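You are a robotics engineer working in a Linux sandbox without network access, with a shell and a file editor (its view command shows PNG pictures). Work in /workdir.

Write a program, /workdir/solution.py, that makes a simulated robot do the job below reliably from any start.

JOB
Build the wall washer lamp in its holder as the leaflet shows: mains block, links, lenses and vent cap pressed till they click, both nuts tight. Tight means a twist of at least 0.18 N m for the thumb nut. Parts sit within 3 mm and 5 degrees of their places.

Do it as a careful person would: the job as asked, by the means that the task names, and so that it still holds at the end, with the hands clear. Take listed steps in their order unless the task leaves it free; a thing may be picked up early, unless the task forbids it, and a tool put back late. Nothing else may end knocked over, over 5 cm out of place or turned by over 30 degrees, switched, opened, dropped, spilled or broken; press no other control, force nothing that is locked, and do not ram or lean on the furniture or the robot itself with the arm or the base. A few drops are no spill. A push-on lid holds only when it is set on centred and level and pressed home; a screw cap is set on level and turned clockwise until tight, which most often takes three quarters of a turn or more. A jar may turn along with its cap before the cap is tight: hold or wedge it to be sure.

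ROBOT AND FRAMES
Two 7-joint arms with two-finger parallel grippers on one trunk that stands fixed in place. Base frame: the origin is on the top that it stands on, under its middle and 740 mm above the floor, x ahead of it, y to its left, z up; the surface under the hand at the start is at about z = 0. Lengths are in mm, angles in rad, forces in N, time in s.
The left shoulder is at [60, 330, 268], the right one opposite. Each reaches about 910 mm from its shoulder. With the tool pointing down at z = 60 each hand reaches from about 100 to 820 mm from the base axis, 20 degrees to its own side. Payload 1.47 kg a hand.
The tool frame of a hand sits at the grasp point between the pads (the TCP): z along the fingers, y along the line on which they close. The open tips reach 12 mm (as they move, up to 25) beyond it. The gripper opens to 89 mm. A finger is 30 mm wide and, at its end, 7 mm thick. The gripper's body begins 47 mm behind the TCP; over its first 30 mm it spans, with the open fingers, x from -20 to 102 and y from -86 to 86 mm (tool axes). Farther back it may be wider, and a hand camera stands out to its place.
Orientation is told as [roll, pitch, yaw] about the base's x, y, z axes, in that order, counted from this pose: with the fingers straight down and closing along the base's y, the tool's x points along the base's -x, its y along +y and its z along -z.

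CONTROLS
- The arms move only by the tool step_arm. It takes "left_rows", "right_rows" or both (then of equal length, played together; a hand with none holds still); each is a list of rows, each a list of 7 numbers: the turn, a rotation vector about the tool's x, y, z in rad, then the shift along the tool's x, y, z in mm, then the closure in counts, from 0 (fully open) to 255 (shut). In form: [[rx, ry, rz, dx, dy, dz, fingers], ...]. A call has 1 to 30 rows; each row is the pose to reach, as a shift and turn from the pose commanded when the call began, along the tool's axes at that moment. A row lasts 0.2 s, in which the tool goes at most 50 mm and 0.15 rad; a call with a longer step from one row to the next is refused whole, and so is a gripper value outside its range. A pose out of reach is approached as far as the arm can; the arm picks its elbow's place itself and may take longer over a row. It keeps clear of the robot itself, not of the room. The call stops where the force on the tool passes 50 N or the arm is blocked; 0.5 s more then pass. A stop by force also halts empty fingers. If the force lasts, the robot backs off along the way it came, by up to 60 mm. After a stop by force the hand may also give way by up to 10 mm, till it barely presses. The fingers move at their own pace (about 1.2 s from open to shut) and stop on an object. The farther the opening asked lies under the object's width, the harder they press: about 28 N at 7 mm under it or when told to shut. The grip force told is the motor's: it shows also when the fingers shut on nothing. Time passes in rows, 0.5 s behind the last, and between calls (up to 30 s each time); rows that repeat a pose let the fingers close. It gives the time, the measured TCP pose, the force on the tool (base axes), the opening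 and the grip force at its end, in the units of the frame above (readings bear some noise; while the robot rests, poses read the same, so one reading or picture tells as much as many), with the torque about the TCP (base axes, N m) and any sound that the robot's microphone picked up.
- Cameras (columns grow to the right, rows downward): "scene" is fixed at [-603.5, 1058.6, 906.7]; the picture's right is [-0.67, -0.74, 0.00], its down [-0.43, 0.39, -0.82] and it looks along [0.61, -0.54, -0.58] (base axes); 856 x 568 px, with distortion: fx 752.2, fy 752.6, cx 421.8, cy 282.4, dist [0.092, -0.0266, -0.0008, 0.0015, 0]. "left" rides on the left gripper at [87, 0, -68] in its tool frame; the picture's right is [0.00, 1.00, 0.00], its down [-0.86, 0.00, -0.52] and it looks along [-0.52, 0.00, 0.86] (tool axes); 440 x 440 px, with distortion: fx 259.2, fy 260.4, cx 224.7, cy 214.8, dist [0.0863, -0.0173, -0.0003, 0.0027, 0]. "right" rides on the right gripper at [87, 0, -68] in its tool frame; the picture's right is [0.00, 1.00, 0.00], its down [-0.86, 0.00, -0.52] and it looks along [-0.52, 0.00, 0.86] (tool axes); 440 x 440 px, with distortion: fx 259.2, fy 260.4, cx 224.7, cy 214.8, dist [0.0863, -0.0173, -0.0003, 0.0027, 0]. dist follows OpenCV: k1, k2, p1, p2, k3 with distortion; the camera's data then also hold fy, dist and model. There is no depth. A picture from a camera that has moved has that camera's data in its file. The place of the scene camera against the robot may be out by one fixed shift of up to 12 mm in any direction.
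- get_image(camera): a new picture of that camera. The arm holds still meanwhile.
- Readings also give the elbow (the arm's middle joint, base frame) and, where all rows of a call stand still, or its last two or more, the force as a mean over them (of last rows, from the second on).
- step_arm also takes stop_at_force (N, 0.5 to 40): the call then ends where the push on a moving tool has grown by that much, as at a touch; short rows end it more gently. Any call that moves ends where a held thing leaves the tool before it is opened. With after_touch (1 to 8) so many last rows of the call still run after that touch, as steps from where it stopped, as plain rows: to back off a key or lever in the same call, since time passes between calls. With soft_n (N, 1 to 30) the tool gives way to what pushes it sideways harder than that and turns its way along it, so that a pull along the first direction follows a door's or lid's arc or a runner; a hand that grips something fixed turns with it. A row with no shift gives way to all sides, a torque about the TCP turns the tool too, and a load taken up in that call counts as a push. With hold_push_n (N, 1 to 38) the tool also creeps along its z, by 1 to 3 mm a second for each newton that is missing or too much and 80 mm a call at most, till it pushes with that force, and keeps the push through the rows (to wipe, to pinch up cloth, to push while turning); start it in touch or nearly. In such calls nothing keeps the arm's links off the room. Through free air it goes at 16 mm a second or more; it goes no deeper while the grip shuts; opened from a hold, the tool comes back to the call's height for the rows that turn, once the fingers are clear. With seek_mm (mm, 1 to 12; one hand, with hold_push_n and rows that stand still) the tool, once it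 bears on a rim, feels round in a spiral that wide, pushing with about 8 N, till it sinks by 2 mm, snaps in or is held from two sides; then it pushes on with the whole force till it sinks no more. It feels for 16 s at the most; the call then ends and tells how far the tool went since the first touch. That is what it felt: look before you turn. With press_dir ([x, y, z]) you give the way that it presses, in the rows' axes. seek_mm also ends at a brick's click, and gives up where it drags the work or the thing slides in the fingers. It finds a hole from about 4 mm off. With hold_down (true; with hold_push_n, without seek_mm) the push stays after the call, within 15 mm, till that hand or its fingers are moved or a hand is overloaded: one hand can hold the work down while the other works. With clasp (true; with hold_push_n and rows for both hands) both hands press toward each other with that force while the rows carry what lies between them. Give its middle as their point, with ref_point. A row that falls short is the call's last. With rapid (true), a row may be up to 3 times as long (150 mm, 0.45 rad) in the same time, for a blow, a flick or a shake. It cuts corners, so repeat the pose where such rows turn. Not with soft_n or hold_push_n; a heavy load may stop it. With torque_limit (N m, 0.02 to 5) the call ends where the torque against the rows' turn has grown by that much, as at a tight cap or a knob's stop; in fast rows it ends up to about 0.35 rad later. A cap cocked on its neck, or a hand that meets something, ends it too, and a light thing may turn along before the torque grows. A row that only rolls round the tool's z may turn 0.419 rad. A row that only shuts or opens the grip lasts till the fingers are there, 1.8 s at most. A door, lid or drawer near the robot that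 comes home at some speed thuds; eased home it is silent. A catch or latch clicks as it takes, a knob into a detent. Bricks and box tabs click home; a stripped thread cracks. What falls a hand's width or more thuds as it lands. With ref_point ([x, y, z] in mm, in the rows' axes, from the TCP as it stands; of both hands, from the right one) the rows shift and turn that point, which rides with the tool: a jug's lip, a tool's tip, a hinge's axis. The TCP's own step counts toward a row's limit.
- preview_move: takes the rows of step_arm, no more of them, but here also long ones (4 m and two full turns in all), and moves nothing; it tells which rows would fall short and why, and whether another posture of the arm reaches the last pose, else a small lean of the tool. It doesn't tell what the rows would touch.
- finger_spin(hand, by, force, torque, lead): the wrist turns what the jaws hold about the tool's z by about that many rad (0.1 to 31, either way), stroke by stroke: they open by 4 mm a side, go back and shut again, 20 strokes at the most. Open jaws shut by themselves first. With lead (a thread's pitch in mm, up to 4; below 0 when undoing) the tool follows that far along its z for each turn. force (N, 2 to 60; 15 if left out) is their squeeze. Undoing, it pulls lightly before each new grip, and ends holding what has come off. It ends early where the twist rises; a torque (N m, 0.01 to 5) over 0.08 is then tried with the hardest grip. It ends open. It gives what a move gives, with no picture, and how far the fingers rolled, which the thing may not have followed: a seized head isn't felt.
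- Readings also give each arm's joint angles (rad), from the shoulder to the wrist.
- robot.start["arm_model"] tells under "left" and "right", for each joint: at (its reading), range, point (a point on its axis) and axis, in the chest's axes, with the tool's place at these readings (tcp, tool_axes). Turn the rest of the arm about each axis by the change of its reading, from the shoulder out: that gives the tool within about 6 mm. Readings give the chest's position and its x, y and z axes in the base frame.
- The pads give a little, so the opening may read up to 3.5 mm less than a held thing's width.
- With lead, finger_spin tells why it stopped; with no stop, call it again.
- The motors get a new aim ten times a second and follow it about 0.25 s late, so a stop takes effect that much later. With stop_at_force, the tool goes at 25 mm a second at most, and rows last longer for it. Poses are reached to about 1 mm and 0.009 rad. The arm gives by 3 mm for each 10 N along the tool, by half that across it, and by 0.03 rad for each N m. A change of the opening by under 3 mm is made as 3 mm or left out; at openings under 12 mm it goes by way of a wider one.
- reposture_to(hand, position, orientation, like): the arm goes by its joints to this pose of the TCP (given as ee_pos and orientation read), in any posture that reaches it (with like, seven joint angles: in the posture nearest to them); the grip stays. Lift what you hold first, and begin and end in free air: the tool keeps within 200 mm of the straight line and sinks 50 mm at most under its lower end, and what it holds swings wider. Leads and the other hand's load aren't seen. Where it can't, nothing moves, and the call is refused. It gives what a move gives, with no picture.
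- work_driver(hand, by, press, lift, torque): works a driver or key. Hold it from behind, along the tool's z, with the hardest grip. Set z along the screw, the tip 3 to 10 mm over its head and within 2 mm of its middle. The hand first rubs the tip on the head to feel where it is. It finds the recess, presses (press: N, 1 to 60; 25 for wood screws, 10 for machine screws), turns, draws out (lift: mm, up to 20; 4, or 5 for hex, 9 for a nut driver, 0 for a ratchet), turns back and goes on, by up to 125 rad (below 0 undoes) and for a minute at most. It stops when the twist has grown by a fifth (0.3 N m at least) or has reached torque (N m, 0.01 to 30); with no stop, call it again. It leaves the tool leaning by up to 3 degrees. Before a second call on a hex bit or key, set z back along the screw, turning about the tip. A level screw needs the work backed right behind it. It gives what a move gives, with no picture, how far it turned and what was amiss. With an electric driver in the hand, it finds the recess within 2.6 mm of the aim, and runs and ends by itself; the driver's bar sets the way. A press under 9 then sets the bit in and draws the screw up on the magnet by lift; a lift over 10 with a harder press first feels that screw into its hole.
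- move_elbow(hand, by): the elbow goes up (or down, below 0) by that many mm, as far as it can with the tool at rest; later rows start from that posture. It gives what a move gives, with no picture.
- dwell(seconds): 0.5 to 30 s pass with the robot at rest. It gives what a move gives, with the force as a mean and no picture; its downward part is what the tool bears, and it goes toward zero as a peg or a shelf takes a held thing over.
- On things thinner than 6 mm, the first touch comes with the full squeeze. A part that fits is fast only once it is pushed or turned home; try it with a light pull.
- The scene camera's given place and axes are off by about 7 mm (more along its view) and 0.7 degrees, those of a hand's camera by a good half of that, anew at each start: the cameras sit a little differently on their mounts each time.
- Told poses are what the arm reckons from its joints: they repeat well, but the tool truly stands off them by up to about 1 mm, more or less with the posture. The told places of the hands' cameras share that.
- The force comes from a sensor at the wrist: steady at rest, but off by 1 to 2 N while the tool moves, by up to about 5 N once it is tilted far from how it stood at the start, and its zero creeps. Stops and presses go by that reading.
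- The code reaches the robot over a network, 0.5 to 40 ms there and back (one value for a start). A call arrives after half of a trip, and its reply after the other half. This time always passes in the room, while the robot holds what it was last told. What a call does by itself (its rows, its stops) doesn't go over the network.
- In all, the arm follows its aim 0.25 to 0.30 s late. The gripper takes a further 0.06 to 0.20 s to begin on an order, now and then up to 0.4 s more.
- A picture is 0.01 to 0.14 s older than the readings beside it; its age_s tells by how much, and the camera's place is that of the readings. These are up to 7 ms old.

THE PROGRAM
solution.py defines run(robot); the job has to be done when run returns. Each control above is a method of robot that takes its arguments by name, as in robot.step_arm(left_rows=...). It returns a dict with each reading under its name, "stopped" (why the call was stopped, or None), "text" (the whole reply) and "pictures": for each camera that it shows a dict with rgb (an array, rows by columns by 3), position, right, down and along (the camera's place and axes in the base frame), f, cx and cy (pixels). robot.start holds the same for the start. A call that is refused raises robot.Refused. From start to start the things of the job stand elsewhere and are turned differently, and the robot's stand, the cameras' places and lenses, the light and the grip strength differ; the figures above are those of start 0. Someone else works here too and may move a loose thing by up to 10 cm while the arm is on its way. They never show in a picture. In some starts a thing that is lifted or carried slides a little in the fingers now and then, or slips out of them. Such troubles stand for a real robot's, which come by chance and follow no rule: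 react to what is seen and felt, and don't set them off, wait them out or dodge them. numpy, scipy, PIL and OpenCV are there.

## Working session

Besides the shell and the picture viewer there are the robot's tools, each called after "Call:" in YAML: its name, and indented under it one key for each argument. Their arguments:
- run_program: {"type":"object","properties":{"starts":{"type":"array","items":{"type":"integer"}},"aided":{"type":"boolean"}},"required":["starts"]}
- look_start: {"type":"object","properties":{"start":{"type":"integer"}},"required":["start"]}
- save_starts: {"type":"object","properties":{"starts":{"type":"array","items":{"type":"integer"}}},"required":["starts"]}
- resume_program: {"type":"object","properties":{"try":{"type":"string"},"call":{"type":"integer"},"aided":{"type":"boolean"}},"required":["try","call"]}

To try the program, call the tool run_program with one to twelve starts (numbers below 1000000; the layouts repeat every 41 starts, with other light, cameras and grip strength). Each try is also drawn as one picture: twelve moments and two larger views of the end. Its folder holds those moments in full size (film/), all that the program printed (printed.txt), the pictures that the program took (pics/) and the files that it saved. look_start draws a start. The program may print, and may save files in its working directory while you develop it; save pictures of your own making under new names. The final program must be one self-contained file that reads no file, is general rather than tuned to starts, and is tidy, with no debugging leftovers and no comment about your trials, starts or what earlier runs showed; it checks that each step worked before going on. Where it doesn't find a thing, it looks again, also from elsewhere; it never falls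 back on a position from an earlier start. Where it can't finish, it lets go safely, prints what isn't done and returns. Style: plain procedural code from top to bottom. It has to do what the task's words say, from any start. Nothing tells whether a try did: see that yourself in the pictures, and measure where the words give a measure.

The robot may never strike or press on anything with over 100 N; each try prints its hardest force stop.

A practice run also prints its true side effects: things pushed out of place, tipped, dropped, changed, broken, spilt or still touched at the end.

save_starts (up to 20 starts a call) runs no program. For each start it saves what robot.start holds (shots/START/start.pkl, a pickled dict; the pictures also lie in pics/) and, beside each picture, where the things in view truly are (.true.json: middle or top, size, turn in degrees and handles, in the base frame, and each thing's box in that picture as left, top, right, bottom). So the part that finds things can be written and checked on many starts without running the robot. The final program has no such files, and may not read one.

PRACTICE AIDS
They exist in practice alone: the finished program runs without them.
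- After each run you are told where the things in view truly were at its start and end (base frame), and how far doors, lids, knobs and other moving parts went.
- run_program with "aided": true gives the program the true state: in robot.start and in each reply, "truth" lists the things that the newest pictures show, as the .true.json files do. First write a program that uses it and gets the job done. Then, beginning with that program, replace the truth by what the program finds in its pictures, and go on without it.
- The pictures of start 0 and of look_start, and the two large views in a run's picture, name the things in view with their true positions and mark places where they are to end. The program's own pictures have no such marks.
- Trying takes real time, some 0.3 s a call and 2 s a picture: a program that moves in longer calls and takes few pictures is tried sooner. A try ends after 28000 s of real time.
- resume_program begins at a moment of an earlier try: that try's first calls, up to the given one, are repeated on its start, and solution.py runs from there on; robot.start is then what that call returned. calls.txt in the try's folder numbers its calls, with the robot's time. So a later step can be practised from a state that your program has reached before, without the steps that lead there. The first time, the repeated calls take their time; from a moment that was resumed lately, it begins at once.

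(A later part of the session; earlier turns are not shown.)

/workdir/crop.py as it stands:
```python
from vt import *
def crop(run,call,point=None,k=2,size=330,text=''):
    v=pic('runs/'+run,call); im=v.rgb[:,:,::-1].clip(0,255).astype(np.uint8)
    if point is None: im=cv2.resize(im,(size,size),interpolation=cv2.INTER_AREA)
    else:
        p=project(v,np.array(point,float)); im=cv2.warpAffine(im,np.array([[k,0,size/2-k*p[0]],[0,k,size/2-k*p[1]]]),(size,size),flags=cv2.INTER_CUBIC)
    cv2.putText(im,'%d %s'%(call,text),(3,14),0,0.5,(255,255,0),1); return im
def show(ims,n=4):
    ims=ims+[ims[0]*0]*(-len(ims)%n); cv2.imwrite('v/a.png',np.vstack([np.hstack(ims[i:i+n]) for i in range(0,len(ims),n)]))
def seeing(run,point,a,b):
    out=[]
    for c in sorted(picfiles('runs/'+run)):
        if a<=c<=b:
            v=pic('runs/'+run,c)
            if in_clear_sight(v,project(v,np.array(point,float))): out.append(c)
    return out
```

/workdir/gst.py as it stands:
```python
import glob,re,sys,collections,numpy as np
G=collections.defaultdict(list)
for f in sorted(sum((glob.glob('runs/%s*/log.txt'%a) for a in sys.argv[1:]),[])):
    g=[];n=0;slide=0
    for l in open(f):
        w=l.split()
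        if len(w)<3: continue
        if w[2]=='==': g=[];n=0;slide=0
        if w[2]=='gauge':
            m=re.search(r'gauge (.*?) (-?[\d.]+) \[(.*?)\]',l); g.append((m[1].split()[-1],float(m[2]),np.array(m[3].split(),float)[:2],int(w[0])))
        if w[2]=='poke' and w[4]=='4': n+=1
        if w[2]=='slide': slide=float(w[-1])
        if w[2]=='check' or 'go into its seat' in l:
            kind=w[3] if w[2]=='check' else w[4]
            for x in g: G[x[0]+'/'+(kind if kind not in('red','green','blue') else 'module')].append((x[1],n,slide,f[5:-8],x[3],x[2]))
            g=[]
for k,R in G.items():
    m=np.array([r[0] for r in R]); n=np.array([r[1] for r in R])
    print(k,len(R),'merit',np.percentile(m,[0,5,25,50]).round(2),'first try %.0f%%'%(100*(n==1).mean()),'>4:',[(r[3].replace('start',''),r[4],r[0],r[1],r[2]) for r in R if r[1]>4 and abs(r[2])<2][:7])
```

```bash
cd /workdir; cp -r src src_037; python3 gst.py 037; grep -E "TROUBLE|DROP|!!|relay|stray|slide|turn " runs/037_*/log.txt | grep -v -E "twist|torque" | cut -c10-190 | head -70
```

```text
post/driver 12 merit [0.64 0.65 0.66 0.67] first try 75% >4: []
pins/mains 12 merit [0.73 0.74 0.77 0.79] first try 92% >4: []
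dot/module 36 merit [0.97 0.98 0.98 0.99] first try 97% >4: [('037_106', 299, 0.97, 5, -0.1)]
post/link 36 merit [0.8  0.81 0.89 0.92] first try 92% >4: []
module/reflector 36 merit [0.63 0.7  0.73 0.76] first try 100% >4: []
reflector/lens 36 merit [0.72 0.74 0.76 0.78] first try 97% >4: []
stud/cover 24 merit [0.79 0.87 0.93 0.95] first try 92% >4: [('037_82', 683, 0.79, 6, -0.3), ('037_82', 686, 0.91, 6, -0.3)]
stud/nut 24 merit [0.75 0.76 0.8  0.84] first try 58% >4: [('037_94', 708, 0.82, 6, 0.1)]
spigot/vent 12 merit [0.66 0.67 0.72 0.74] first try 100% >4: []
start100/log.txt:106 167 slide driver 1.21
start100/log.txt:168 263 relay red module left [163.6  410.69] [-12.19  29.79] 132.32 50.00 49.50
start100/log.txt:272 426 relay blue module left [156.3  205.65] [ 9.84 24.64] 156.57 50.00 53.75
start100/log.txt:283 443 TROUBLE the blue module has been moved
start100/log.txt:283 443 relay blue module left [156.31 205.11] [ 9.35 20.63] 164.05 50.00 56.26
start100/log.txt:287 448 TROUBLE the blue module is not where it was
start100/log.txt:296 463 relay blue module right [191.42 275.97] [ 42.88 -29.79] 619.45 50.00 41.33
start100/log.txt:520 799 relay reflector right [ 203.6  -375.73] [-4.87 24.64] 150.61 38.00 54.35
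start100/log.txt:657 1005 relay lens right [ 208.46 -218.24] [ 8.11 17.19] 183.38 38.00 58.51
start100/log.txt:805 1384 relay nut right [ 205.85 -293.27] [ 8.32 24.64] 150.62 25.40 53.93
start106/log.txt:79 127 relay driver left [263.75 340.79] [31.93 12.61] 203.97 49.00 58.40
start106/log.txt:88 144 TROUBLE the driver has been moved
start106/log.txt:88 144 relay driver left [260.57 345.94] [29.1  12.61] 207.40 49.00 58.74
start106/log.txt:93 148 TROUBLE the driver is not where it was
start106/log.txt:173 270 relay red module left [158.65 356.91] [10.7  24.64] 117.41 50.00 33.60
start106/log.txt:239 373 relay green module right [134.05 211.38] [ 52.61 -29.79] 546.05 50.00 45.37
start106/log.txt:323 503 slide blue module -0.10
start106/log.txt:495 739 relay reflector right [  75.9  -226.35] [ 7.7  24.64] 119.40 38.00 36.89
start106/log.txt:550 830 relay reflector right [ 234.15 -329.28] [-0.31 20.63] 172.85 38.00 57.36
start106/log.txt:635 953 !! step_arm () stopped in row 4 (right hand): the held thing left the tool; the commanded pose is now the measured one
start106/log.txt:635 953 DROP lens [ 307.3 -460.1   86.7] 26.70 stopped in row 4 (right hand): the held thing left the tool; the commanded pose is now the measured one
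start106/log.txt:635 953 TROUBLE the lens left the fingers
start106/log.txt:710 1063 relay lens right [ 228.   -397.38] [-0.73 17.19] 178.49 38.00 59.41
start106/log.txt:765 1147 slide lens 4.00
start106/log.txt:861 1442 relay nut right [ 184.82 -459.75] [-44.22  20.63] 179.13 25.40 52.00
start106/log.txt:945 1722 !! step_arm () stopped in row 10 (right hand): the held thing left the tool; the commanded pose is now the measured one
start106/log.txt:945 1722 DROP vent cap [ 398.6 -142.2  107.6] 12.70 stopped in row 10 (right hand): the held thing left the tool; the commanded pose is now the measured one
start106/log.txt:945 1722 TROUBLE the vent cap left the fingers
start106/log.txt:958 1734 TROUBLE the vent cap lies otherwise than it seemed
start106/log.txt:958 1734 turn vent cap right [ 90.    22.92 -65.  ] 22.00
start107/log.txt:81 132 relay driver right [110.6   27.77] [-47.59   0.  ] 363.38 49.00 64.19
start107/log.txt:268 420 relay blue module left [221.36 290.66] [10.22 20.63] 164.26 50.00 56.15
start107/log.txt:411 639 slide link -0.09
start107/log.txt:530 816 relay reflector right [ 127.8  -478.85] [-1.99 20.63] 162.26 38.00 57.16
start107/log.txt:657 1009 relay lens right [ 155.65 -232.09] [-0.64 24.64] 136.74 38.00 51.38
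start107/log.txt:756 1163 relay nut right [ 184.51 -457.05] [ 0.61 17.19] 175.62 25.40 59.43
start107/log.txt:811 1250 slide nut -0.00
start107/log.txt:834 1429 relay nut right [ 189.01 -393.9 ] [ 3.88 24.64] 144.21 25.40 54.48
start107/log.txt:887 1510 slide nut 0.20
start119/log.txt:107 169 slide driver 0.08
start119/log.txt:165 260 relay red module left [ 95.34 416.05] [23.8  20.63] 105.91 50.00 8.54
start119/log.txt:230 362 relay green module left [181.51 453.49] [-17.31  20.63] 171.59 50.00 55.29
start119/log.txt:293 458 relay blue module left [159.83 228.43] [-37.34  29.79] 143.04 50.00 43.56
start119/log.txt:335 521 !! step_arm () stopped in row 5 (right hand): the held thing left the tool; the commanded pose is now the measured one
start119/log.txt:335 521 DROP blue module [165.4 141.7  98.6] 32.70 stopped in row 5 (right hand): the held thing left the tool; the commanded pose is now the measured one
start119/log.txt:335 521 TROUBLE the blue module left the fingers
start82/log.txt:107 169 slide driver 0.62
start82/log.txt:252 395 relay blue module left [194.36 426.22] [-40.8   24.64] 165.19 42.00 49.97
start82/log.txt:613 954 relay lens right [  84.37 -215.75] [-9.81 24.64] 123.93 38.00 39.89
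start82/log.txt:712 1107 slide cover -0.30
start84/log.txt:100 153 !! step_arm () stopped in row 7 (left hand): the held thing left the tool; the commanded pose is now the measured one
start84/log.txt:100 153 DROP driver [431.5 512.4 102.5] 30.80 stopped in row 7 (left hand): the held thing left the tool; the commanded pose is now the measured one
start84/log.txt:100 153 TROUBLE the driver left the fingers
start84/log.txt:188 280 relay red module left [158.33 497.63] [-8.   12.61] 194.55 50.00 60.14
start84/log.txt:273 412 !! step_arm () stopped in row 12 (left hand): the held thing left the tool; the commanded pose is now the measured one
start84/log.txt:273 412 DROP green module [294.2 272.3  84.1] 32.80 stopped in row 12 (left hand): the held thing left the tool; the commanded pose is now the measured one
start84/log.txt:273 412 TROUBLE the green module left the fingers
start84/log.txt:277 416 stray green module [-21.56  66.38  11.  ] 2048 54 
start84/log.txt:708 1065 !! step_arm () stopped in row 4 (left hand): the held thing left the tool; the commanded pose is now the measured one
start84/log.txt:708 1065 DROP cover [447.5 274.   94.8] 49.60 stopped in row 4 (left hand): the held thing left the tool; the commanded pose is now the measured one
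start84/log.txt:708 1065 TROUBLE the cover left the fingers
start84/log.txt:774 1160 slide nut 9.70
start84/log.txt:794 1351 relay nut left [154.06 200.63] [ 9.02 20.63] 158.85 25.40 55.73
start84/log.txt:851 1439 slide nut -0.20
start87/log.txt:80 132 relay driver left [123.26 520.31] [-44.09  17.19] 198.45 49.00 54.11
start87/log.txt:100 163 !! step_arm () stopped in row 2 (left hand): the held thing left the tool; the commanded pose is now the measured one
start87/log.txt:100 163 DROP driver [133.2 569.2  87. ] 40.00 stopped in row 2 (left hand): the held thing left the tool; the commanded pose is now the measured one
start87/log.txt:100 163 TROUBLE the driver left the fingers
start87/log.txt:358 557 relay link left [ 97.85 458.29] [ 6.35 29.79] 132.31 16.00 51.02
start87/log.txt:487 753 relay reflector left [160.18 220.15] [ 2.64 24.64] 148.61 38.00 54.63
```

View /workdir/runs/037_start106/film.png

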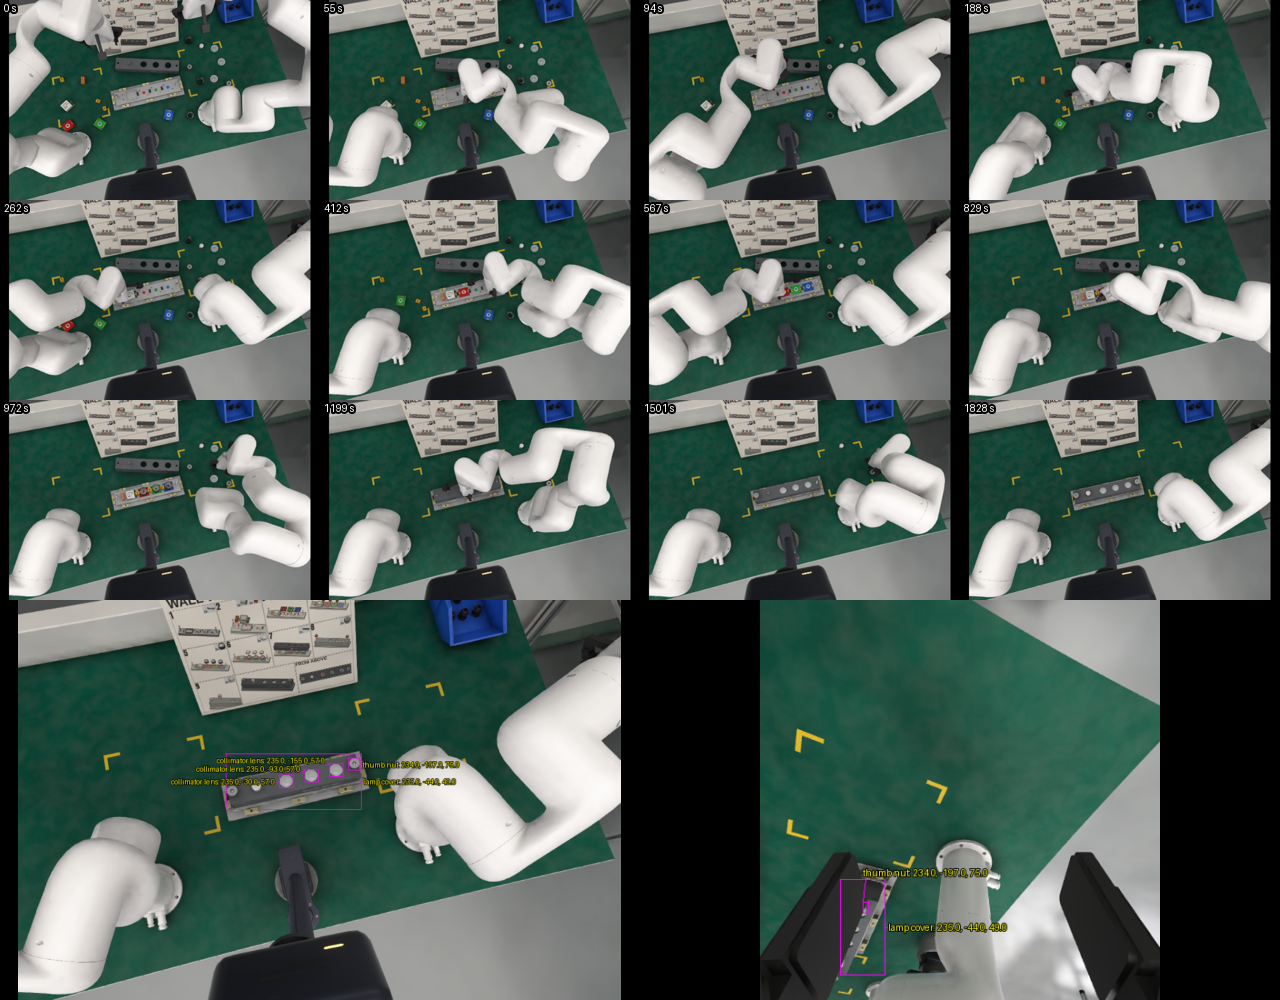

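```bash
cd /workdir && for d in runs/037_*; do echo "$d checks=$(grep -c ' check .* True' $d/log.txt) false=$(grep -c ' check .* False' $d/log.txt) twists=$(grep -c ' twist .*torque' $d/log.txt) drops=$(grep -c DROP $d/log.txt) pops=$(grep -c pop $d/log.txt) crack=$(grep -c crack $d/log.txt) troubles=$(grep -c TROUBLE $d/log.txt)"; done; grep -h -E " twist | spin " runs/037_start8[24]/log.txt | cut -c1-260; grep -h "!!" runs/037_*/log.txt | cut -d' ' -f3- | sed -E 's/row [0-9]+//; s/(left|right) hand//' | sort | uniq -c | sort -rn | cut -c1-200; grep -h TROUBLE runs/037_*/log.txt | cut -d' ' -f3- | sed -E 's/the .* (has been|is not|left|lies)/X \1/' | sort | uniq -c | sort -rn; cat runs/037_start82/printed.txt; tail -3 runs/037_start82/calls.txt | cut -c1-200
```

```text
runs/037_start100 checks=18 false=0 twists=6 drops=0 pops=0 crack=0 troubles=2
runs/037_start106 checks=18 false=0 twists=6 drops=2 pops=0 crack=0 troubles=5
runs/037_start107 checks=18 false=0 twists=6 drops=0 pops=0 crack=0 troubles=0
runs/037_start119 checks=18 false=0 twists=6 drops=1 pops=0 crack=0 troubles=1
runs/037_start82 checks=18 false=0 twists=6 drops=0 pops=0 crack=0 troubles=0
runs/037_start84 checks=18 false=0 twists=6 drops=3 pops=0 crack=0 troubles=3
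runs/037_start87 checks=18 false=0 twists=6 drops=1 pops=0 crack=0 troubles=1
runs/037_start89 checks=18 false=0 twists=6 drops=0 pops=0 crack=0 troubles=0
runs/037_start90 checks=18 false=0 twists=6 drops=0 pops=0 crack=0 troubles=0
runs/037_start91 checks=18 false=0 twists=6 drops=2 pops=0 crack=0 troubles=3
runs/037_start93 checks=18 false=0 twists=6 drops=1 pops=0 crack=0 troubles=2
runs/037_start94 checks=18 false=0 twists=6 drops=0 pops=0 crack=0 troubles=0
796 1290 spin 5.10 None (: 20.944 strokes: 7)
797 1352 spin 1.40 None (: 15.533 strokes: 6)
798 1375 !! finger_spin () the twist at the wrist rose to the torque asked for
798 1375 spin 1.00 the twist at the wrist rose to the torque asked for (: 1.466 strokes: 3 stopped: the twist at the wrist rose to the torque asked for)
800 1379 twist stopped in row 4 (left hand): the torque grew by the amount asked; the commanded pose is now the measured one 0.01 25.50 28.30
836 1494 spin 4.40 None (: 17.802 strokes: 7)
837 1555 spin 0.40 None (: 15.533 strokes: 6)
839 1592 !! finger_spin () the twist at the wrist rose to the torque asked for
839 1592 spin 1.50 the twist at the wrist rose to the torque asked for (: 4.485 strokes: 4 stopped: the twist at the wrist rose to the torque asked for)
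841 1594 twist stopped in row 4 (left hand): the torque grew by the amount asked; the commanded pose is now the measured one 0.01 25.20 28.70
780 1233 spin 14.10 None (: 20.42 strokes: 7)
781 1310 spin 11.50 None (: 14.015 strokes: 7)
782 1335 !! finger_spin () the twist at the wrist rose to the torque asked for
782 1335 spin 11.20 the twist at the wrist rose to the torque asked for (: 3.351 strokes: 4 stopped: the twist at the wrist rose to the torque asked for)
784 1338 twist stopped in row 4 (left hand): the torque grew by the amount asked; the commanded pose is now the measured one 0.01 25.60 28.10
865 1519 spin 4.90 None (: 18.85 strokes: 7)
866 1580 spin 2.00 None (: 15.708 strokes: 6)
867 1625 !! finger_spin () the twist at the wrist rose to the torque asked for
867 1625 spin 0.60 the twist at the wrist rose to the torque asked for (: 6.336 strokes: 5 stopped: the twist at the wrist rose to the torque asked for)
870 1628 twist stopped in row 4 (right hand): the torque grew by the amount asked; the commanded pose is now the measured one 0.01 25.20 28.20
     24 !! step_arm () stopped in  (): the torque grew by the amount asked; the commanded pose is now the measured one
     24 !! finger_spin () the twist at the wrist rose to the torque asked for
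     10 !! step_arm () stopped in  (): the held thing left the tool; the commanded pose is now the measured one
     10 TROUBLE X left the fingers
      3 TROUBLE X is not where it was
      2 TROUBLE X has been moved
      1 TROUBLE the left hand has no free way
      1 TROUBLE X lies otherwise than it seemed
The lamp is built.
890 1664.1 s preview_move
891 1665.3 s step_arm
892 1666.8 s reposture_to
```

```bash
cd /workdir && grep -E "looked (mains|red|link|driver|green|blue)" runs/037_start89/log.txt | cut -c1-70 | head -12; python3 - <<'EOF'
from crop import *
ims=[];seen=set()
for l in open('runs/037_start89/log.txt'):
    m=re.match(r'(\d+) \d+ looked (mains block|red module|blue module|link) \[(.*?)\]',l)
    if m and m[2] not in seen:
        seen.add(m[2]); ims.append(crop('037_start89',int(m[1]),[*map(float,m[3].split()),10],k=2.6 if 'module' in m[2] else 4,size=300,text=m[2]))
show(ims)
EOF
ls pics v | head -40
```

```text
85 136 looked driver [289.15 592.03] (([289.42 591.75] 0.00 0.87 )) (0
122 190 looked mains block [453.8 751.8] (([453.53 750.86] 0.00 0.87 )
167 258 looked red module [170.52 577.43] (([170.91 578.34] 0.00 0.85 
199 308 looked green module [513.67 599.78] (([514.69 600.15] 0.00 0.7
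226 349 looked green module [479.93 594.86] (([480.2  595.53] 0.00 0.8
262 403 looked blue module [ 77.16 599.36] (([ 76.68 599.45] 0.00 0.83
299 458 looked link [266.58 753.46] (([266.55 753.13] 0.00 0.94 )) (0.
348 526 looked link [123.41 441.47] (([124.57 441.5 ] 0.00 1.00 )) (1.
371 568 looked link [198.42 523.45] (([198.94 523.37] 0.00 0.97 )) (0.
404 620 looked link [466.22 523.47] (([466.33 522.65] 0.00 0.85 )) (0.
432 663 looked link [444.38 524.44] (([444.5 525.5] 0.00 0.91 )) (0.91
pics:

v:
a.png
b.png
change_0.png
change_1.png
change_10.png
change_2.png
change_3.png
change_4.png
change_5.png
change_6.png
change_7.png
change_8.png
change_9.png
m.png
m1.png
m2.png
m3.png
```

View /workdir/v/a.png

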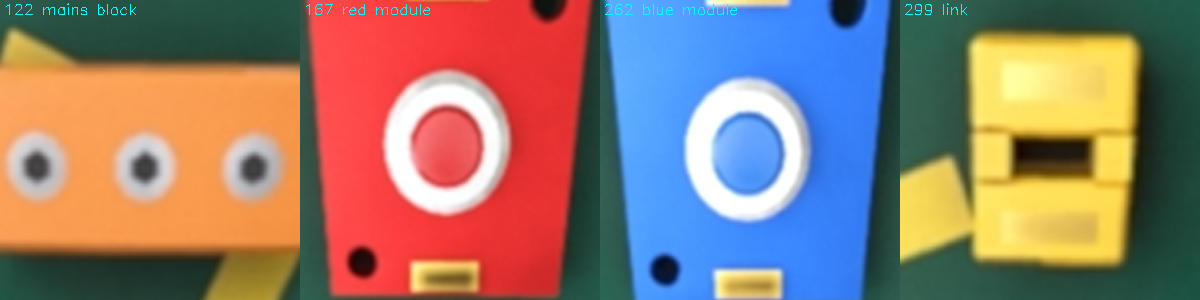

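Call:
run_program:
  starts: [124,126,127,129,133,136,137,138,139,140,142,143]

```text
start 124: the program ran to its end; ended at 1699 s after 916 calls; force stops 0; side effects: none; picture: runs/038_start124/film.png
truly, at the start (base frame, mm): led driver middle [193.0, 447.0, 11.0], turned -18.0 degrees; led module middle [208.0, 238.0, 7.0], turned 48.0 degrees; reflector middle [281.0, -231.0, 10.0], turned 153.0 degrees; led module middle [118.0, 121.0, 7.0], turned -35.0 degrees; reflector middle [505.0, -351.0, 10.0], turned 13.0 degrees; led module middle [385.0, 274.0, 7.0], turned -155.0 degrees; reflector middle [145.0, -41.0, 10.0], turned 7.0 degrees; lamp cover middle [434.0, 46.0, 26.0], turned 94.0 degrees; mains block middle [260.0, 537.0, 9.0], turned -65.0 degrees; bridge link middle [296.0, 259.0, 7.0], turned 73.0 degrees; collimator lens middle [435.0, -262.0, 8.0], turned -104.0 degrees; bridge link middle [350.0, 179.0, 7.0], turned -20.0 degrees; collimator lens middle [427.0, -330.0, 8.0], turned -74.0 degrees; bridge link middle [475.0, 398.0, 7.0], turned 158.0 degrees; thumb nut middle [308.0, -374.0, 9.0], turned 68.0 degrees; thumb nut middle [189.0, -254.0, 9.0], turned -28.0 degrees
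truly, at the end (base frame, mm): lamp cover middle [283.0, 6.0, 49.0], turned -90.0 degrees; collimator lens middle [283.0, -103.0, 57.0], turned -13.0 degrees; collimator lens middle [283.0, -42.0, 57.0], turned 16.0 degrees; collimator lens middle [283.0, 21.0, 57.0], turned -12.0 degrees; thumb nut middle [284.0, 149.0, 75.0], turned 141.0 degrees; thumb nut middle [284.0, -147.0, 75.0], turned -115.0 degrees; vent cap middle [283.0, 92.0, 74.0], turned 65.0 degrees
The lamp is built.

start 126: the program ran to its end; ended at 1655 s after 946 calls; force stops 0; side effects: none; picture: runs/038_start126/film.png
truly, at the start (base frame, mm): led driver middle [407.0, 311.0, 11.0], turned -146.0 degrees; led module middle [348.0, 237.0, 7.0], turned -173.0 degrees; reflector middle [357.0, -439.0, 10.0], turned -105.0 degrees; led module middle [417.0, 535.0, 7.0], turned -40.0 degrees; reflector middle [261.0, -241.0, 10.0], turned -129.0 degrees; led module middle [205.0, 341.0, 7.0], turned -128.0 degrees; reflector middle [115.0, -102.0, 10.0], turned 149.0 degrees; lamp cover middle [427.0, -19.0, 26.0], turned -89.0 degrees; mains block middle [162.0, 167.0, 9.0], turned -76.0 degrees; collimator lens middle [485.0, -317.0, 8.0], turned -3.0 degrees; bridge link middle [294.0, 394.0, 7.0], turned -170.0 degrees; collimator lens middle [404.0, -338.0, 8.0], turned 129.0 degrees; bridge link middle [494.0, 323.0, 7.0], turned -144.0 degrees; collimator lens middle [195.0, -251.0, 8.0], turned 83.0 degrees; thumb nut middle [396.0, -234.0, 9.0], turned 6.0 degrees; vent cap middle [433.0, -417.0, 8.0], turned -172.0 degrees
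truly, at the end (base frame, mm): lamp cover middle [285.0, 5.0, 49.0], turned -90.0 degrees; collimator lens middle [286.0, -43.0, 57.0], turned 83.0 degrees; collimator lens middle [285.0, 19.0, 57.0], turned -141.0 degrees; collimator lens middle [285.0, -105.0, 57.0], turned 16.0 degrees; thumb nut middle [285.0, -147.0, 75.0], turned 146.0 degrees; thumb nut middle [285.0, 149.0, 75.0], turned 52.0 degrees; vent cap middle [285.0, 91.0, 74.0], turned -59.0 degrees
The lamp is built.

start 127: the program ran to its end; ended at 1649 s after 908 calls; force stops 0; side effects: none; picture: runs/038_start127/film.png
truly, at the start (base frame, mm): led driver middle [131.0, 147.0, 11.0], turned 19.0 degrees; led module middle [287.0, 527.0, 7.0], turned -106.0 degrees; reflector middle [77.0, -201.0, 10.0], turned 16.0 degrees; led module middle [357.0, 562.0, 7.0], turned 97.0 degrees; reflector middle [181.0, -66.0, 10.0], turned 26.0 degrees; led module middle [408.0, 362.0, 7.0], turned -170.0 degrees; reflector middle [293.0, -171.0, 10.0], turned 66.0 degrees; lamp cover middle [428.0, 133.0, 26.0], turned -77.0 degrees; mains block middle [549.0, 386.0, 9.0], turned 3.0 degrees; bridge link middle [192.0, 334.0, 7.0], turned -146.0 degrees; collimator lens middle [113.0, -29.0, 8.0], turned -104.0 degrees; bridge link middle [113.0, 264.0, 7.0], turned 128.0 degrees; collimator lens middle [617.0, -159.0, 8.0], turned -74.0 degrees; bridge link middle [375.0, 454.0, 7.0], turned 90.0 degrees; collimator lens middle [270.0, -257.0, 8.0], turned -83.0 degrees; thumb nut middle [119.0, 79.0, 9.0], turned 133.0 degrees
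truly, at the end (base frame, mm): led driver middle [284.0, 181.0, 35.0], turned -90.0 degrees; led module middle [284.0, 120.0, 31.0], turned 90.0 degrees; reflector middle [284.0, -3.0, 43.0], turned 40.0 degrees; led module middle [284.0, 58.0, 31.0], turned -90.0 degrees; reflector middle [284.0, 58.0, 43.0], turned 4.0 degrees; led module middle [284.0, -4.0, 31.0], turned 90.0 degrees; reflector middle [284.0, 120.0, 43.0], turned 44.0 degrees; lamp cover middle [284.0, 105.0, 49.0], turned -90.0 degrees; mains block middle [284.0, 225.0, 33.0], turned -90.0 degrees; bridge link middle [284.0, 27.0, 40.0], turned 90.0 degrees; collimator lens middle [284.0, -3.0, 57.0], turned -13.0 degrees; bridge link middle [284.0, 89.0, 40.0], turned 90.0 degrees; collimator lens middle [284.0, 58.0, 57.0], turned 62.0 degrees; bridge link middle [284.0, 151.0, 40.0], turned -89.0 degrees; collimator lens middle [284.0, 120.0, 57.0], turned -104.0 degrees; thumb nut middle [285.0, -47.0, 75.0], turned 135.0 degrees
The lamp is built.

start 129: the program ran to its end; ended at 1613 s after 862 calls; force stops 0; side effects: none; picture: runs/038_start129/film.png
truly, at the start (base frame, mm): led driver middle [142.0, 233.0, 11.0], turned -69.0 degrees; led module middle [207.0, 378.0, 7.0], turned -173.0 degrees; reflector middle [135.0, -109.0, 10.0], turned 155.0 degrees; led module middle [350.0, 478.0, 7.0], turned -109.0 degrees; reflector middle [84.0, -188.0, 10.0], turned -36.0 degrees; led module middle [139.0, 94.0, 7.0], turned 113.0 degrees; reflector middle [548.0, -139.0, 10.0], turned -106.0 degrees; lamp cover middle [405.0, 92.0, 26.0], turned -83.0 degrees; mains block middle [553.0, 518.0, 9.0], turned -161.0 degrees; bridge link middle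 [394.0, 358.0, 7.0], turned -138.0 degrees; collimator lens middle [405.0, -252.0, 8.0], turned 102.0 degrees; bridge link middle [327.0, 365.0, 7.0], turned -95.0 degrees; collimator lens middle [207.0, -146.0, 8.0], turned 151.0 degrees; bridge link middle [338.0, 319.0, 7.0], turned 16.0 degrees; collimator lens middle [231.0, -325.0, 8.0], turned 26.0 degrees; thumb nut middle [351.0, -158.0, 9.0], turned -22.0 degrees
truly, at the end (base frame, mm): lamp cover middle [284.0, 105.0, 49.0], turned -90.0 degrees; collimator lens middle [285.0, 120.0, 57.0], turned 170.0 degrees; collimator lens middle [284.0, 57.0, 57.0], turned 129.0 degrees; collimator lens middle [285.0, -5.0, 57.0], turned 5.0 degrees; thumb nut middle [284.0, 249.0, 75.0], turned -66.0 degrees; thumb nut middle [285.0, -47.0, 75.0], turned 178.0 degrees; vent cap middle [284.0, 191.0, 74.0], turned -144.0 degrees
The lamp is built.

start 133: the program ran to its end; ended at 1742 s after 980 calls; force stops 0; side effects: none; picture: runs/038_start133/film.png
truly, at the start (base frame, mm): led driver middle [154.0, 731.0, 11.0], turned -31.0 degrees; led module middle [322.0, 696.0, 7.0], turned -52.0 degrees; reflector middle [467.0, -81.0, 10.0], turned -155.0 degrees; led module middle [201.0, 523.0, 7.0], turned -100.0 degrees; reflector middle [259.0, -31.0, 10.0], turned 68.0 degrees; led module middle [370.0, 574.0, 7.0], turned 136.0 degrees; reflector middle [118.0, 207.0, 10.0], turned 89.0 degrees; lamp cover middle [384.0, 232.0, 26.0], turned 85.0 degrees; mains block middle [445.0, 500.0, 9.0], turned -145.0 degrees; bridge link middle [125.0, 485.0, 7.0], turned 111.0 degrees; collimator lens middle [75.0, -223.0, 8.0], turned -135.0 degrees; bridge link middle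 [307.0, 357.0, 7.0], turned 2.0 degrees; collimator lens middle [71.0, -95.0, 8.0], turned 132.0 degrees; bridge link middle [322.0, 470.0, 7.0], turned 136.0 degrees; collimator lens middle [2.0, 101.0, 8.0], turned 48.0 degrees; thumb nut middle [340.0, -24.0, 9.0], turned 105.0 degrees
truly, at the end (base frame, mm): lamp cover middle [234.0, 254.0, 49.0], turned -90.0 degrees; collimator lens middle [233.0, 145.0, 57.0], turned 135.0 degrees; collimator lens middle [233.0, 271.0, 57.0], turned 132.0 degrees; collimator lens middle [234.0, 209.0, 57.0], turned -153.0 degrees; thumb nut middle [234.0, 103.0, 75.0], turned -123.0 degrees; thumb nut middle [234.0, 399.0, 75.0], turned 98.0 degrees; vent cap middle [234.0, 340.0, 74.0], turned -33.0 degrees
The lamp is built.

start 136: the program ran to its end; ended at 1792 s after 1008 calls; force stops 0; side effects: none; picture: runs/038_start136/film.png
truly, at the start (base frame, mm): led driver middle [297.0, 381.0, 11.0], turned 10.0 degrees; led module middle [224.0, 180.0, 7.0], turned 95.0 degrees; led module middle [203.0, 266.0, 7.0], turned -87.0 degrees; reflector middle [239.0, -330.0, 10.0], turned -44.0 degrees; led module middle [92.0, 182.0, 7.0], turned 76.0 degrees; reflector middle [93.0, -223.0, 10.0], turned -97.0 degrees; lamp cover middle [366.0, 19.0, 26.0], turned -83.0 degrees; mains block middle [280.0, 277.0, 9.0], turned 34.0 degrees; bridge link middle [156.0, -30.0, 7.0], turned -71.0 degrees; collimator lens middle [298.0, -401.0, 8.0], turned -91.0 degrees; bridge link middle [368.0, 292.0, 7.0], turned 157.0 degrees; collimator lens middle [116.0, -126.0, 8.0], turned -121.0 degrees; bridge link middle [206.0, 331.0, 7.0], turned -1.0 degrees; collimator lens middle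 [237.0, -541.0, 8.0], turned 46.0 degrees; thumb nut middle [347.0, -545.0, 9.0], turned -174.0 degrees; thumb nut middle [391.0, -245.0, 9.0], turned -98.0 degrees
truly, at the end (base frame, mm): led driver middle [235.0, 30.0, 35.0], turned -90.0 degrees; led module middle [236.0, -31.0, 31.0], turned 90.0 degrees; reflector middle [235.0, -155.0, 43.0], turned 138.0 degrees; led module middle [235.0, -93.0, 31.0], turned -90.0 degrees; led module middle [235.0, -155.0, 31.0], turned -90.0 degrees; reflector middle [235.0, -94.0, 43.0], turned 80.0 degrees; lamp cover middle [236.0, -45.0, 49.0], turned -90.0 degrees; mains block middle [236.0, 74.0, 33.0], turned 90.0 degrees; bridge link middle [235.0, 0.0, 40.0], turned 90.0 degrees; collimator lens middle [235.0, -94.0, 57.0], turned 22.0 degrees; bridge link middle [235.0, -62.0, 40.0], turned 89.0 degrees; collimator lens middle [235.0, -31.0, 57.0], turned -121.0 degrees; bridge link middle [235.0, -124.0, 40.0], turned -90.0 degrees; collimator lens middle [235.0, -155.0, 57.0], turned -180.0 degrees; thumb nut middle [236.0, 98.0, 75.0], turned 114.0 degrees; thumb nut middle [234.0, -198.0, 75.0], turned -52.0 degrees
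The lamp is built.

start 137: the program ran to its end; ended at 1533 s after 833 calls; force stops 0; side effects: none; picture: runs/038_start137/film.png
truly, at the start (base frame, mm): led driver middle [407.0, 408.0, 11.0], turned -92.0 degrees; led module middle [280.0, 295.0, 7.0], turned -96.0 degrees; reflector middle [408.0, -222.0, 10.0], turned 94.0 degrees; led module middle [447.0, 478.0, 7.0], turned 179.0 degrees; reflector middle [351.0, -460.0, 10.0], turned 157.0 degrees; led module middle [326.0, 422.0, 7.0], turned 143.0 degrees; reflector middle [202.0, -234.0, 10.0], turned -136.0 degrees; lamp cover middle [441.0, -4.0, 26.0], turned -85.0 degrees; mains block middle [97.0, 88.0, 9.0], turned 174.0 degrees; bridge link middle [375.0, 537.0, 7.0], turned 129.0 degrees; bridge link middle [264.0, 231.0, 7.0], turned -110.0 degrees; collimator lens middle [270.0, -348.0, 8.0], turned -160.0 degrees; bridge link middle [294.0, 356.0, 7.0], turned 127.0 degrees; collimator lens middle [185.0, -1.0, 8.0], turned 130.0 degrees; thumb nut middle [293.0, -245.0, 9.0], turned -65.0 degrees; thumb nut middle [361.0, -290.0, 9.0], turned 72.0 degrees
truly, at the end (base frame, mm): lamp cover middle [285.0, 5.0, 49.0], turned -90.0 degrees; collimator lens middle [285.0, -104.0, 57.0], turned -126.0 degrees; collimator lens middle [285.0, 20.0, 57.0], turned 178.0 degrees; collimator lens middle [286.0, -43.0, 57.0], turned 108.0 degrees; thumb nut middle [285.0, 148.0, 75.0], turned -108.0 degrees; thumb nut middle [284.0, -148.0, 75.0], turned 141.0 degrees; vent cap middle [285.0, 91.0, 74.0], turned 80.0 degrees
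The lamp is built.

start 138: the program ran to its end; ended at 1739 s after 958 calls; force stops 0; side effects: none; picture: runs/038_start138/film.png
truly, at the start (base frame, mm): led driver middle [219.0, 258.0, 11.0], turned -100.0 degrees; led module middle [104.0, 43.0, 7.0], turned -154.0 degrees; reflector middle [301.0, -497.0, 10.0], turned 37.0 degrees; led module middle [385.0, 267.0, 7.0], turned -98.0 degrees; reflector middle [72.0, -194.0, 10.0], turned -64.0 degrees; led module middle [39.0, 235.0, 7.0], turned 85.0 degrees; reflector middle [196.0, -293.0, 10.0], turned -149.0 degrees; lamp cover middle [383.0, -85.0, 26.0], turned -95.0 degrees; mains block middle [387.0, 331.0, 9.0], turned -150.0 degrees; bridge link middle [307.0, 449.0, 7.0], turned -22.0 degrees; collimator lens middle [397.0, -487.0, 8.0], turned 1.0 degrees; bridge link middle [279.0, 195.0, 7.0], turned 63.0 degrees; collimator lens middle [275.0, -344.0, 8.0], turned 106.0 degrees; bridge link middle [177.0, 329.0, 7.0], turned 69.0 degrees; collimator lens middle [375.0, -326.0, 8.0], turned -61.0 degrees; thumb nut middle [9.0, -200.0, 9.0], turned -176.0 degrees
truly, at the end (base frame, mm): lamp cover middle [235.0, -45.0, 49.0], turned -90.0 degrees; collimator lens middle [235.0, -29.0, 57.0], turned 114.0 degrees; collimator lens middle [236.0, -94.0, 57.0], turned 84.0 degrees; collimator lens middle [236.0, -154.0, 57.0], turned 29.0 degrees; thumb nut middle [234.0, 98.0, 75.0], turned 95.0 degrees; thumb nut middle [235.0, -198.0, 75.0], turned -12.0 degrees; vent cap middle [235.0, 41.0, 74.0], turned 45.0 degrees
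The lamp is built.

start 139: the program ran to its end; ended at 1708 s after 959 calls; force stops 0; side effects: none; picture: runs/038_start139/film.png
truly, at the start (base frame, mm): led driver middle [150.0, 253.0, 11.0], turned -63.0 degrees; led module middle [236.0, 339.0, 7.0], turned 60.0 degrees; reflector middle [238.0, -324.0, 10.0], turned 48.0 degrees; led module middle [409.0, 314.0, 7.0], turned 19.0 degrees; reflector middle [400.0, -399.0, 10.0], turned 132.0 degrees; led module middle [540.0, 334.0, 7.0], turned 15.0 degrees; reflector middle [139.0, 5.0, 10.0], turned 14.0 degrees; lamp cover middle [447.0, -10.0, 26.0], turned -93.0 degrees; mains block middle [447.0, 197.0, 9.0], turned -168.0 degrees; bridge link middle [219.0, 243.0, 7.0], turned 168.0 degrees; collimator lens middle [340.0, -302.0, 8.0], turned -173.0 degrees; bridge link middle [259.0, 228.0, 7.0], turned -154.0 degrees; collimator lens middle [484.0, -221.0, 8.0], turned -47.0 degrees; bridge link middle [270.0, 536.0, 7.0], turned -50.0 degrees; collimator lens middle [402.0, -298.0, 8.0], turned 15.0 degrees; thumb nut middle [252.0, -458.0, 9.0], turned -10.0 degrees
truly, at the end (base frame, mm): lamp cover middle [284.0, 5.0, 49.0], turned -90.0 degrees; collimator lens middle [285.0, -43.0, 57.0], turned -83.0 degrees; collimator lens middle [284.0, -105.0, 57.0], turned 44.0 degrees; collimator lens middle [286.0, 20.0, 57.0], turned 105.0 degrees; thumb nut middle [284.0, 149.0, 75.0], turned 103.0 degrees; thumb nut middle [285.0, -147.0, 75.0], turned -125.0 degrees; vent cap middle [284.0, 91.0, 74.0], turned -153.0 degrees
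The lamp is built.

start 140: the program ran to its end; ended at 1678 s after 906 calls; force stops 0; side effects: none; picture: runs/038_start140/film.png
truly, at the start (base frame, mm): led driver middle [204.0, 827.0, 11.0], turned 175.0 degrees; led module middle [398.0, 621.0, 7.0], turned -73.0 degrees; reflector middle [177.0, 104.0, 10.0], turned 94.0 degrees; led module middle [185.0, 367.0, 7.0], turned -46.0 degrees; reflector middle [174.0, 244.0, 10.0], turned -48.0 degrees; led module middle [30.0, 571.0, 7.0], turned -26.0 degrees; reflector middle [516.0, 64.0, 10.0], turned 117.0 degrees; lamp cover middle [433.0, 282.0, 26.0], turned -90.0 degrees; mains block middle [419.0, 760.0, 9.0], turned 179.0 degrees; bridge link middle [289.0, 708.0, 7.0], turned -70.0 degrees; collimator lens middle [485.0, -67.0, 8.0], turned 94.0 degrees; bridge link middle [462.0, 634.0, 7.0], turned 125.0 degrees; collimator lens middle [413.0, -16.0, 8.0], turned -68.0 degrees; bridge link middle [349.0, 537.0, 7.0], turned 67.0 degrees; collimator lens middle [63.0, 225.0, 8.0], turned -17.0 degrees; thumb nut middle [510.0, -11.0, 9.0], turned -93.0 degrees
truly, at the end (base frame, mm): lamp cover middle [285.0, 304.0, 49.0], turned -90.0 degrees; collimator lens middle [286.0, 319.0, 57.0], turned 48.0 degrees; collimator lens middle [286.0, 257.0, 57.0], turned -116.0 degrees; collimator lens middle [286.0, 196.0, 57.0], turned 29.0 degrees; thumb nut middle [285.0, 448.0, 75.0], turned 19.0 degrees; thumb nut middle [285.0, 152.0, 75.0], turned 135.0 degrees; vent cap middle [285.0, 390.0, 74.0], turned -47.0 degrees
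The lamp is built.

start 142: the program ran to its end; ended at 1600 s after 943 calls; force stops 0; side effects: none; picture: runs/038_start142/film.png
truly, at the start (base frame, mm): led driver middle [43.0, 508.0, 11.0], turned 2.0 degrees; led module middle [264.0, 711.0, 7.0], turned 72.0 degrees; reflector middle [355.0, -136.0, 10.0], turned 89.0 degrees; led module middle [161.0, 623.0, 7.0], turned -145.0 degrees; reflector middle [189.0, 28.0, 10.0], turned -59.0 degrees; led module middle [366.0, 607.0, 7.0], turned -142.0 degrees; reflector middle [420.0, 79.0, 10.0], turned 20.0 degrees; lamp cover middle [449.0, 312.0, 26.0], turned -83.0 degrees; mains block middle [507.0, 646.0, 9.0], turned 92.0 degrees; bridge link middle [364.0, 483.0, 7.0], turned 135.0 degrees; collimator lens middle [251.0, -46.0, 8.0], turned -53.0 degrees; bridge link middle [164.0, 564.0, 7.0], turned -122.0 degrees; collimator lens middle [417.0, 18.0, 8.0], turned 173.0 degrees; collimator lens middle [122.0, -70.0, 8.0], turned 45.0 degrees; thumb nut middle [359.0, -33.0, 9.0], turned 34.0 degrees; thumb nut middle [92.0, 31.0, 9.0], turned -150.0 degrees
truly, at the end (base frame, mm): lamp cover middle [285.0, 304.0, 49.0], turned -90.0 degrees; collimator lens middle [285.0, 195.0, 57.0], turned -78.0 degrees; collimator lens middle [284.0, 257.0, 57.0], turned 128.0 degrees; collimator lens middle [285.0, 320.0, 57.0], turned 23.0 degrees; thumb nut middle [284.0, 153.0, 75.0], turned -36.0 degrees; thumb nut middle [285.0, 449.0, 75.0], turned -96.0 degrees; vent cap middle [285.0, 390.0, 74.0], turned 20.0 degrees
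The lamp is built.

start 143: the program ran to its end; ended at 1552 s after 855 calls; force stops 0; side effects: none; picture: runs/038_start143/film.png
truly, at the start (base frame, mm): led driver middle [161.0, -92.0, 11.0], turned 28.0 degrees; led module middle [352.0, 73.0, 7.0], turned 109.0 degrees; reflector middle [164.0, -495.0, 10.0], turned -145.0 degrees; led module middle [256.0, 209.0, 7.0], turned 4.0 degrees; reflector middle [473.0, -417.0, 10.0], turned 155.0 degrees; led module middle [488.0, 189.0, 7.0], turned 49.0 degrees; reflector middle [257.0, -649.0, 10.0], turned -125.0 degrees; lamp cover middle [423.0, -190.0, 26.0], turned -85.0 degrees; mains block middle [151.0, -30.0, 9.0], turned 94.0 degrees; bridge link middle [257.0, 41.0, 7.0], turned -1.0 degrees; collimator lens middle [158.0, -270.0, 8.0], turned -151.0 degrees; bridge link middle [422.0, 22.0, 7.0], turned -177.0 degrees; collimator lens middle [430.0, -508.0, 8.0], turned -41.0 degrees; bridge link middle [279.0, 143.0, 7.0], turned -24.0 degrees; collimator lens middle [266.0, -574.0, 8.0], turned -145.0 degrees; thumb nut middle [407.0, -613.0, 9.0], turned -38.0 degrees
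truly, at the end (base frame, mm): lamp cover middle [285.0, -196.0, 49.0], turned -90.0 degrees; collimator lens middle [286.0, -305.0, 57.0], turned -151.0 degrees; collimator lens middle [287.0, -181.0, 57.0], turned 72.0 degrees; collimator lens middle [287.0, -243.0, 57.0], turned -10.0 degrees; thumb nut middle [285.0, -51.0, 75.0], turned 76.0 degrees; thumb nut middle [286.0, -347.0, 75.0], turned -127.0 degrees; vent cap middle [285.0, -110.0, 74.0], turned -135.0 degrees
The lamp is built.
```

```bash
cd /workdir; cat > chk.sh <<'EOF'
for d in runs/$1_*; do echo -n "${d#runs/*start}: ok$(grep -c ' check .* True' $d/log.txt) f$(grep -c ' check .* False' $d/log.txt) tw$(grep -c ' twist stopped' $d/log.txt) dr$(grep -c DROP $d/log.txt) pop$(grep -c -E 'pop|crack' $d/log.txt) | "; done; echo
grep -E "TROUBLE|DROP|!!|stray|pinch|drag|undo" runs/$1_*/log.txt | grep -v -E "twist|torque|left the (tool|fingers)" | sed -E 's/runs\/[0-9]*_start//; s/\/log.txt//; s/stopped in row.*left the tool.*//' | cut -c1-150
EOF
bash chk.sh 038; python3 gst.py 038 | cut -c1-220
```

```text
124: ok18 f0 tw2 dr1 pop0 | 126: ok18 f0 tw2 dr0 pop0 | 127: ok18 f0 tw2 dr1 pop0 | 129: ok18 f0 tw2 dr0 pop0 | 133: ok18 f0 tw2 dr0 pop0 | 136: ok18 f0 tw2 dr1 pop0 | 137: ok18 f0 tw2 dr0 pop0 | 138: ok18 f0 tw2 dr0 pop0 | 139: ok18 f0 tw2 dr1 pop0 | 140: ok18 f0 tw2 dr0 pop0 | 142: ok18 f0 tw2 dr0 pop0 | 143: ok18 f0 tw2 dr0 pop0 | 
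133:593 880 !! step_arm () stopped in row 7 (left hand): the arm was blocked (arm near the other arm); the commanded pose is now the measured one
133:593 880 TROUBLE go stopped in row 7 (left hand): the arm was blocked (arm near the other arm); the commanded pose is now the measured one [  0.57 
138:513 776 TROUBLE no room for the fingers at the reflector
140:174 272 TROUBLE the red module has been moved
140:185 289 TROUBLE the red module is not where it was
142:413 576 TROUBLE put straight down [154.2 369.9  37.9]
143:297 446 TROUBLE the link has been moved
143:304 455 TROUBLE the link is not where it was
post/driver 12 merit [0.66 0.66 0.66 0.67] first try 75% >4: []
pins/mains 12 merit [0.7  0.71 0.73 0.76] first try 75% >4: [('038_133', 149, 0.7, 9, 0.1)]
dot/module 36 merit [0.97 0.97 0.98 0.99] first try 100% >4: []
post/link 36 merit [0.67 0.83 0.88 0.91] first try 97% >4: [('038_126', 321, 0.88, 5, 0.22)]
module/reflector 36 merit [0.68 0.7  0.74 0.75] first try 100% >4: []
reflector/lens 36 merit [0.68 0.72 0.76 0.79] first try 100% >4: []
stud/cover 24 merit [0.75 0.82 0.93 0.94] first try 83% >4: []
stud/nut 24 merit [0.69 0.7  0.78 0.84] first try 38% >4: [('038_126', 761, 0.93, 9, 1.6), ('038_133', 872, 0.9, 5, 0.2), ('038_142', 798, 0.86, 13, 0.3)]
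spigot/vent 12 merit [0.67 0.68 0.72 0.79] first try 100% >4: []
```

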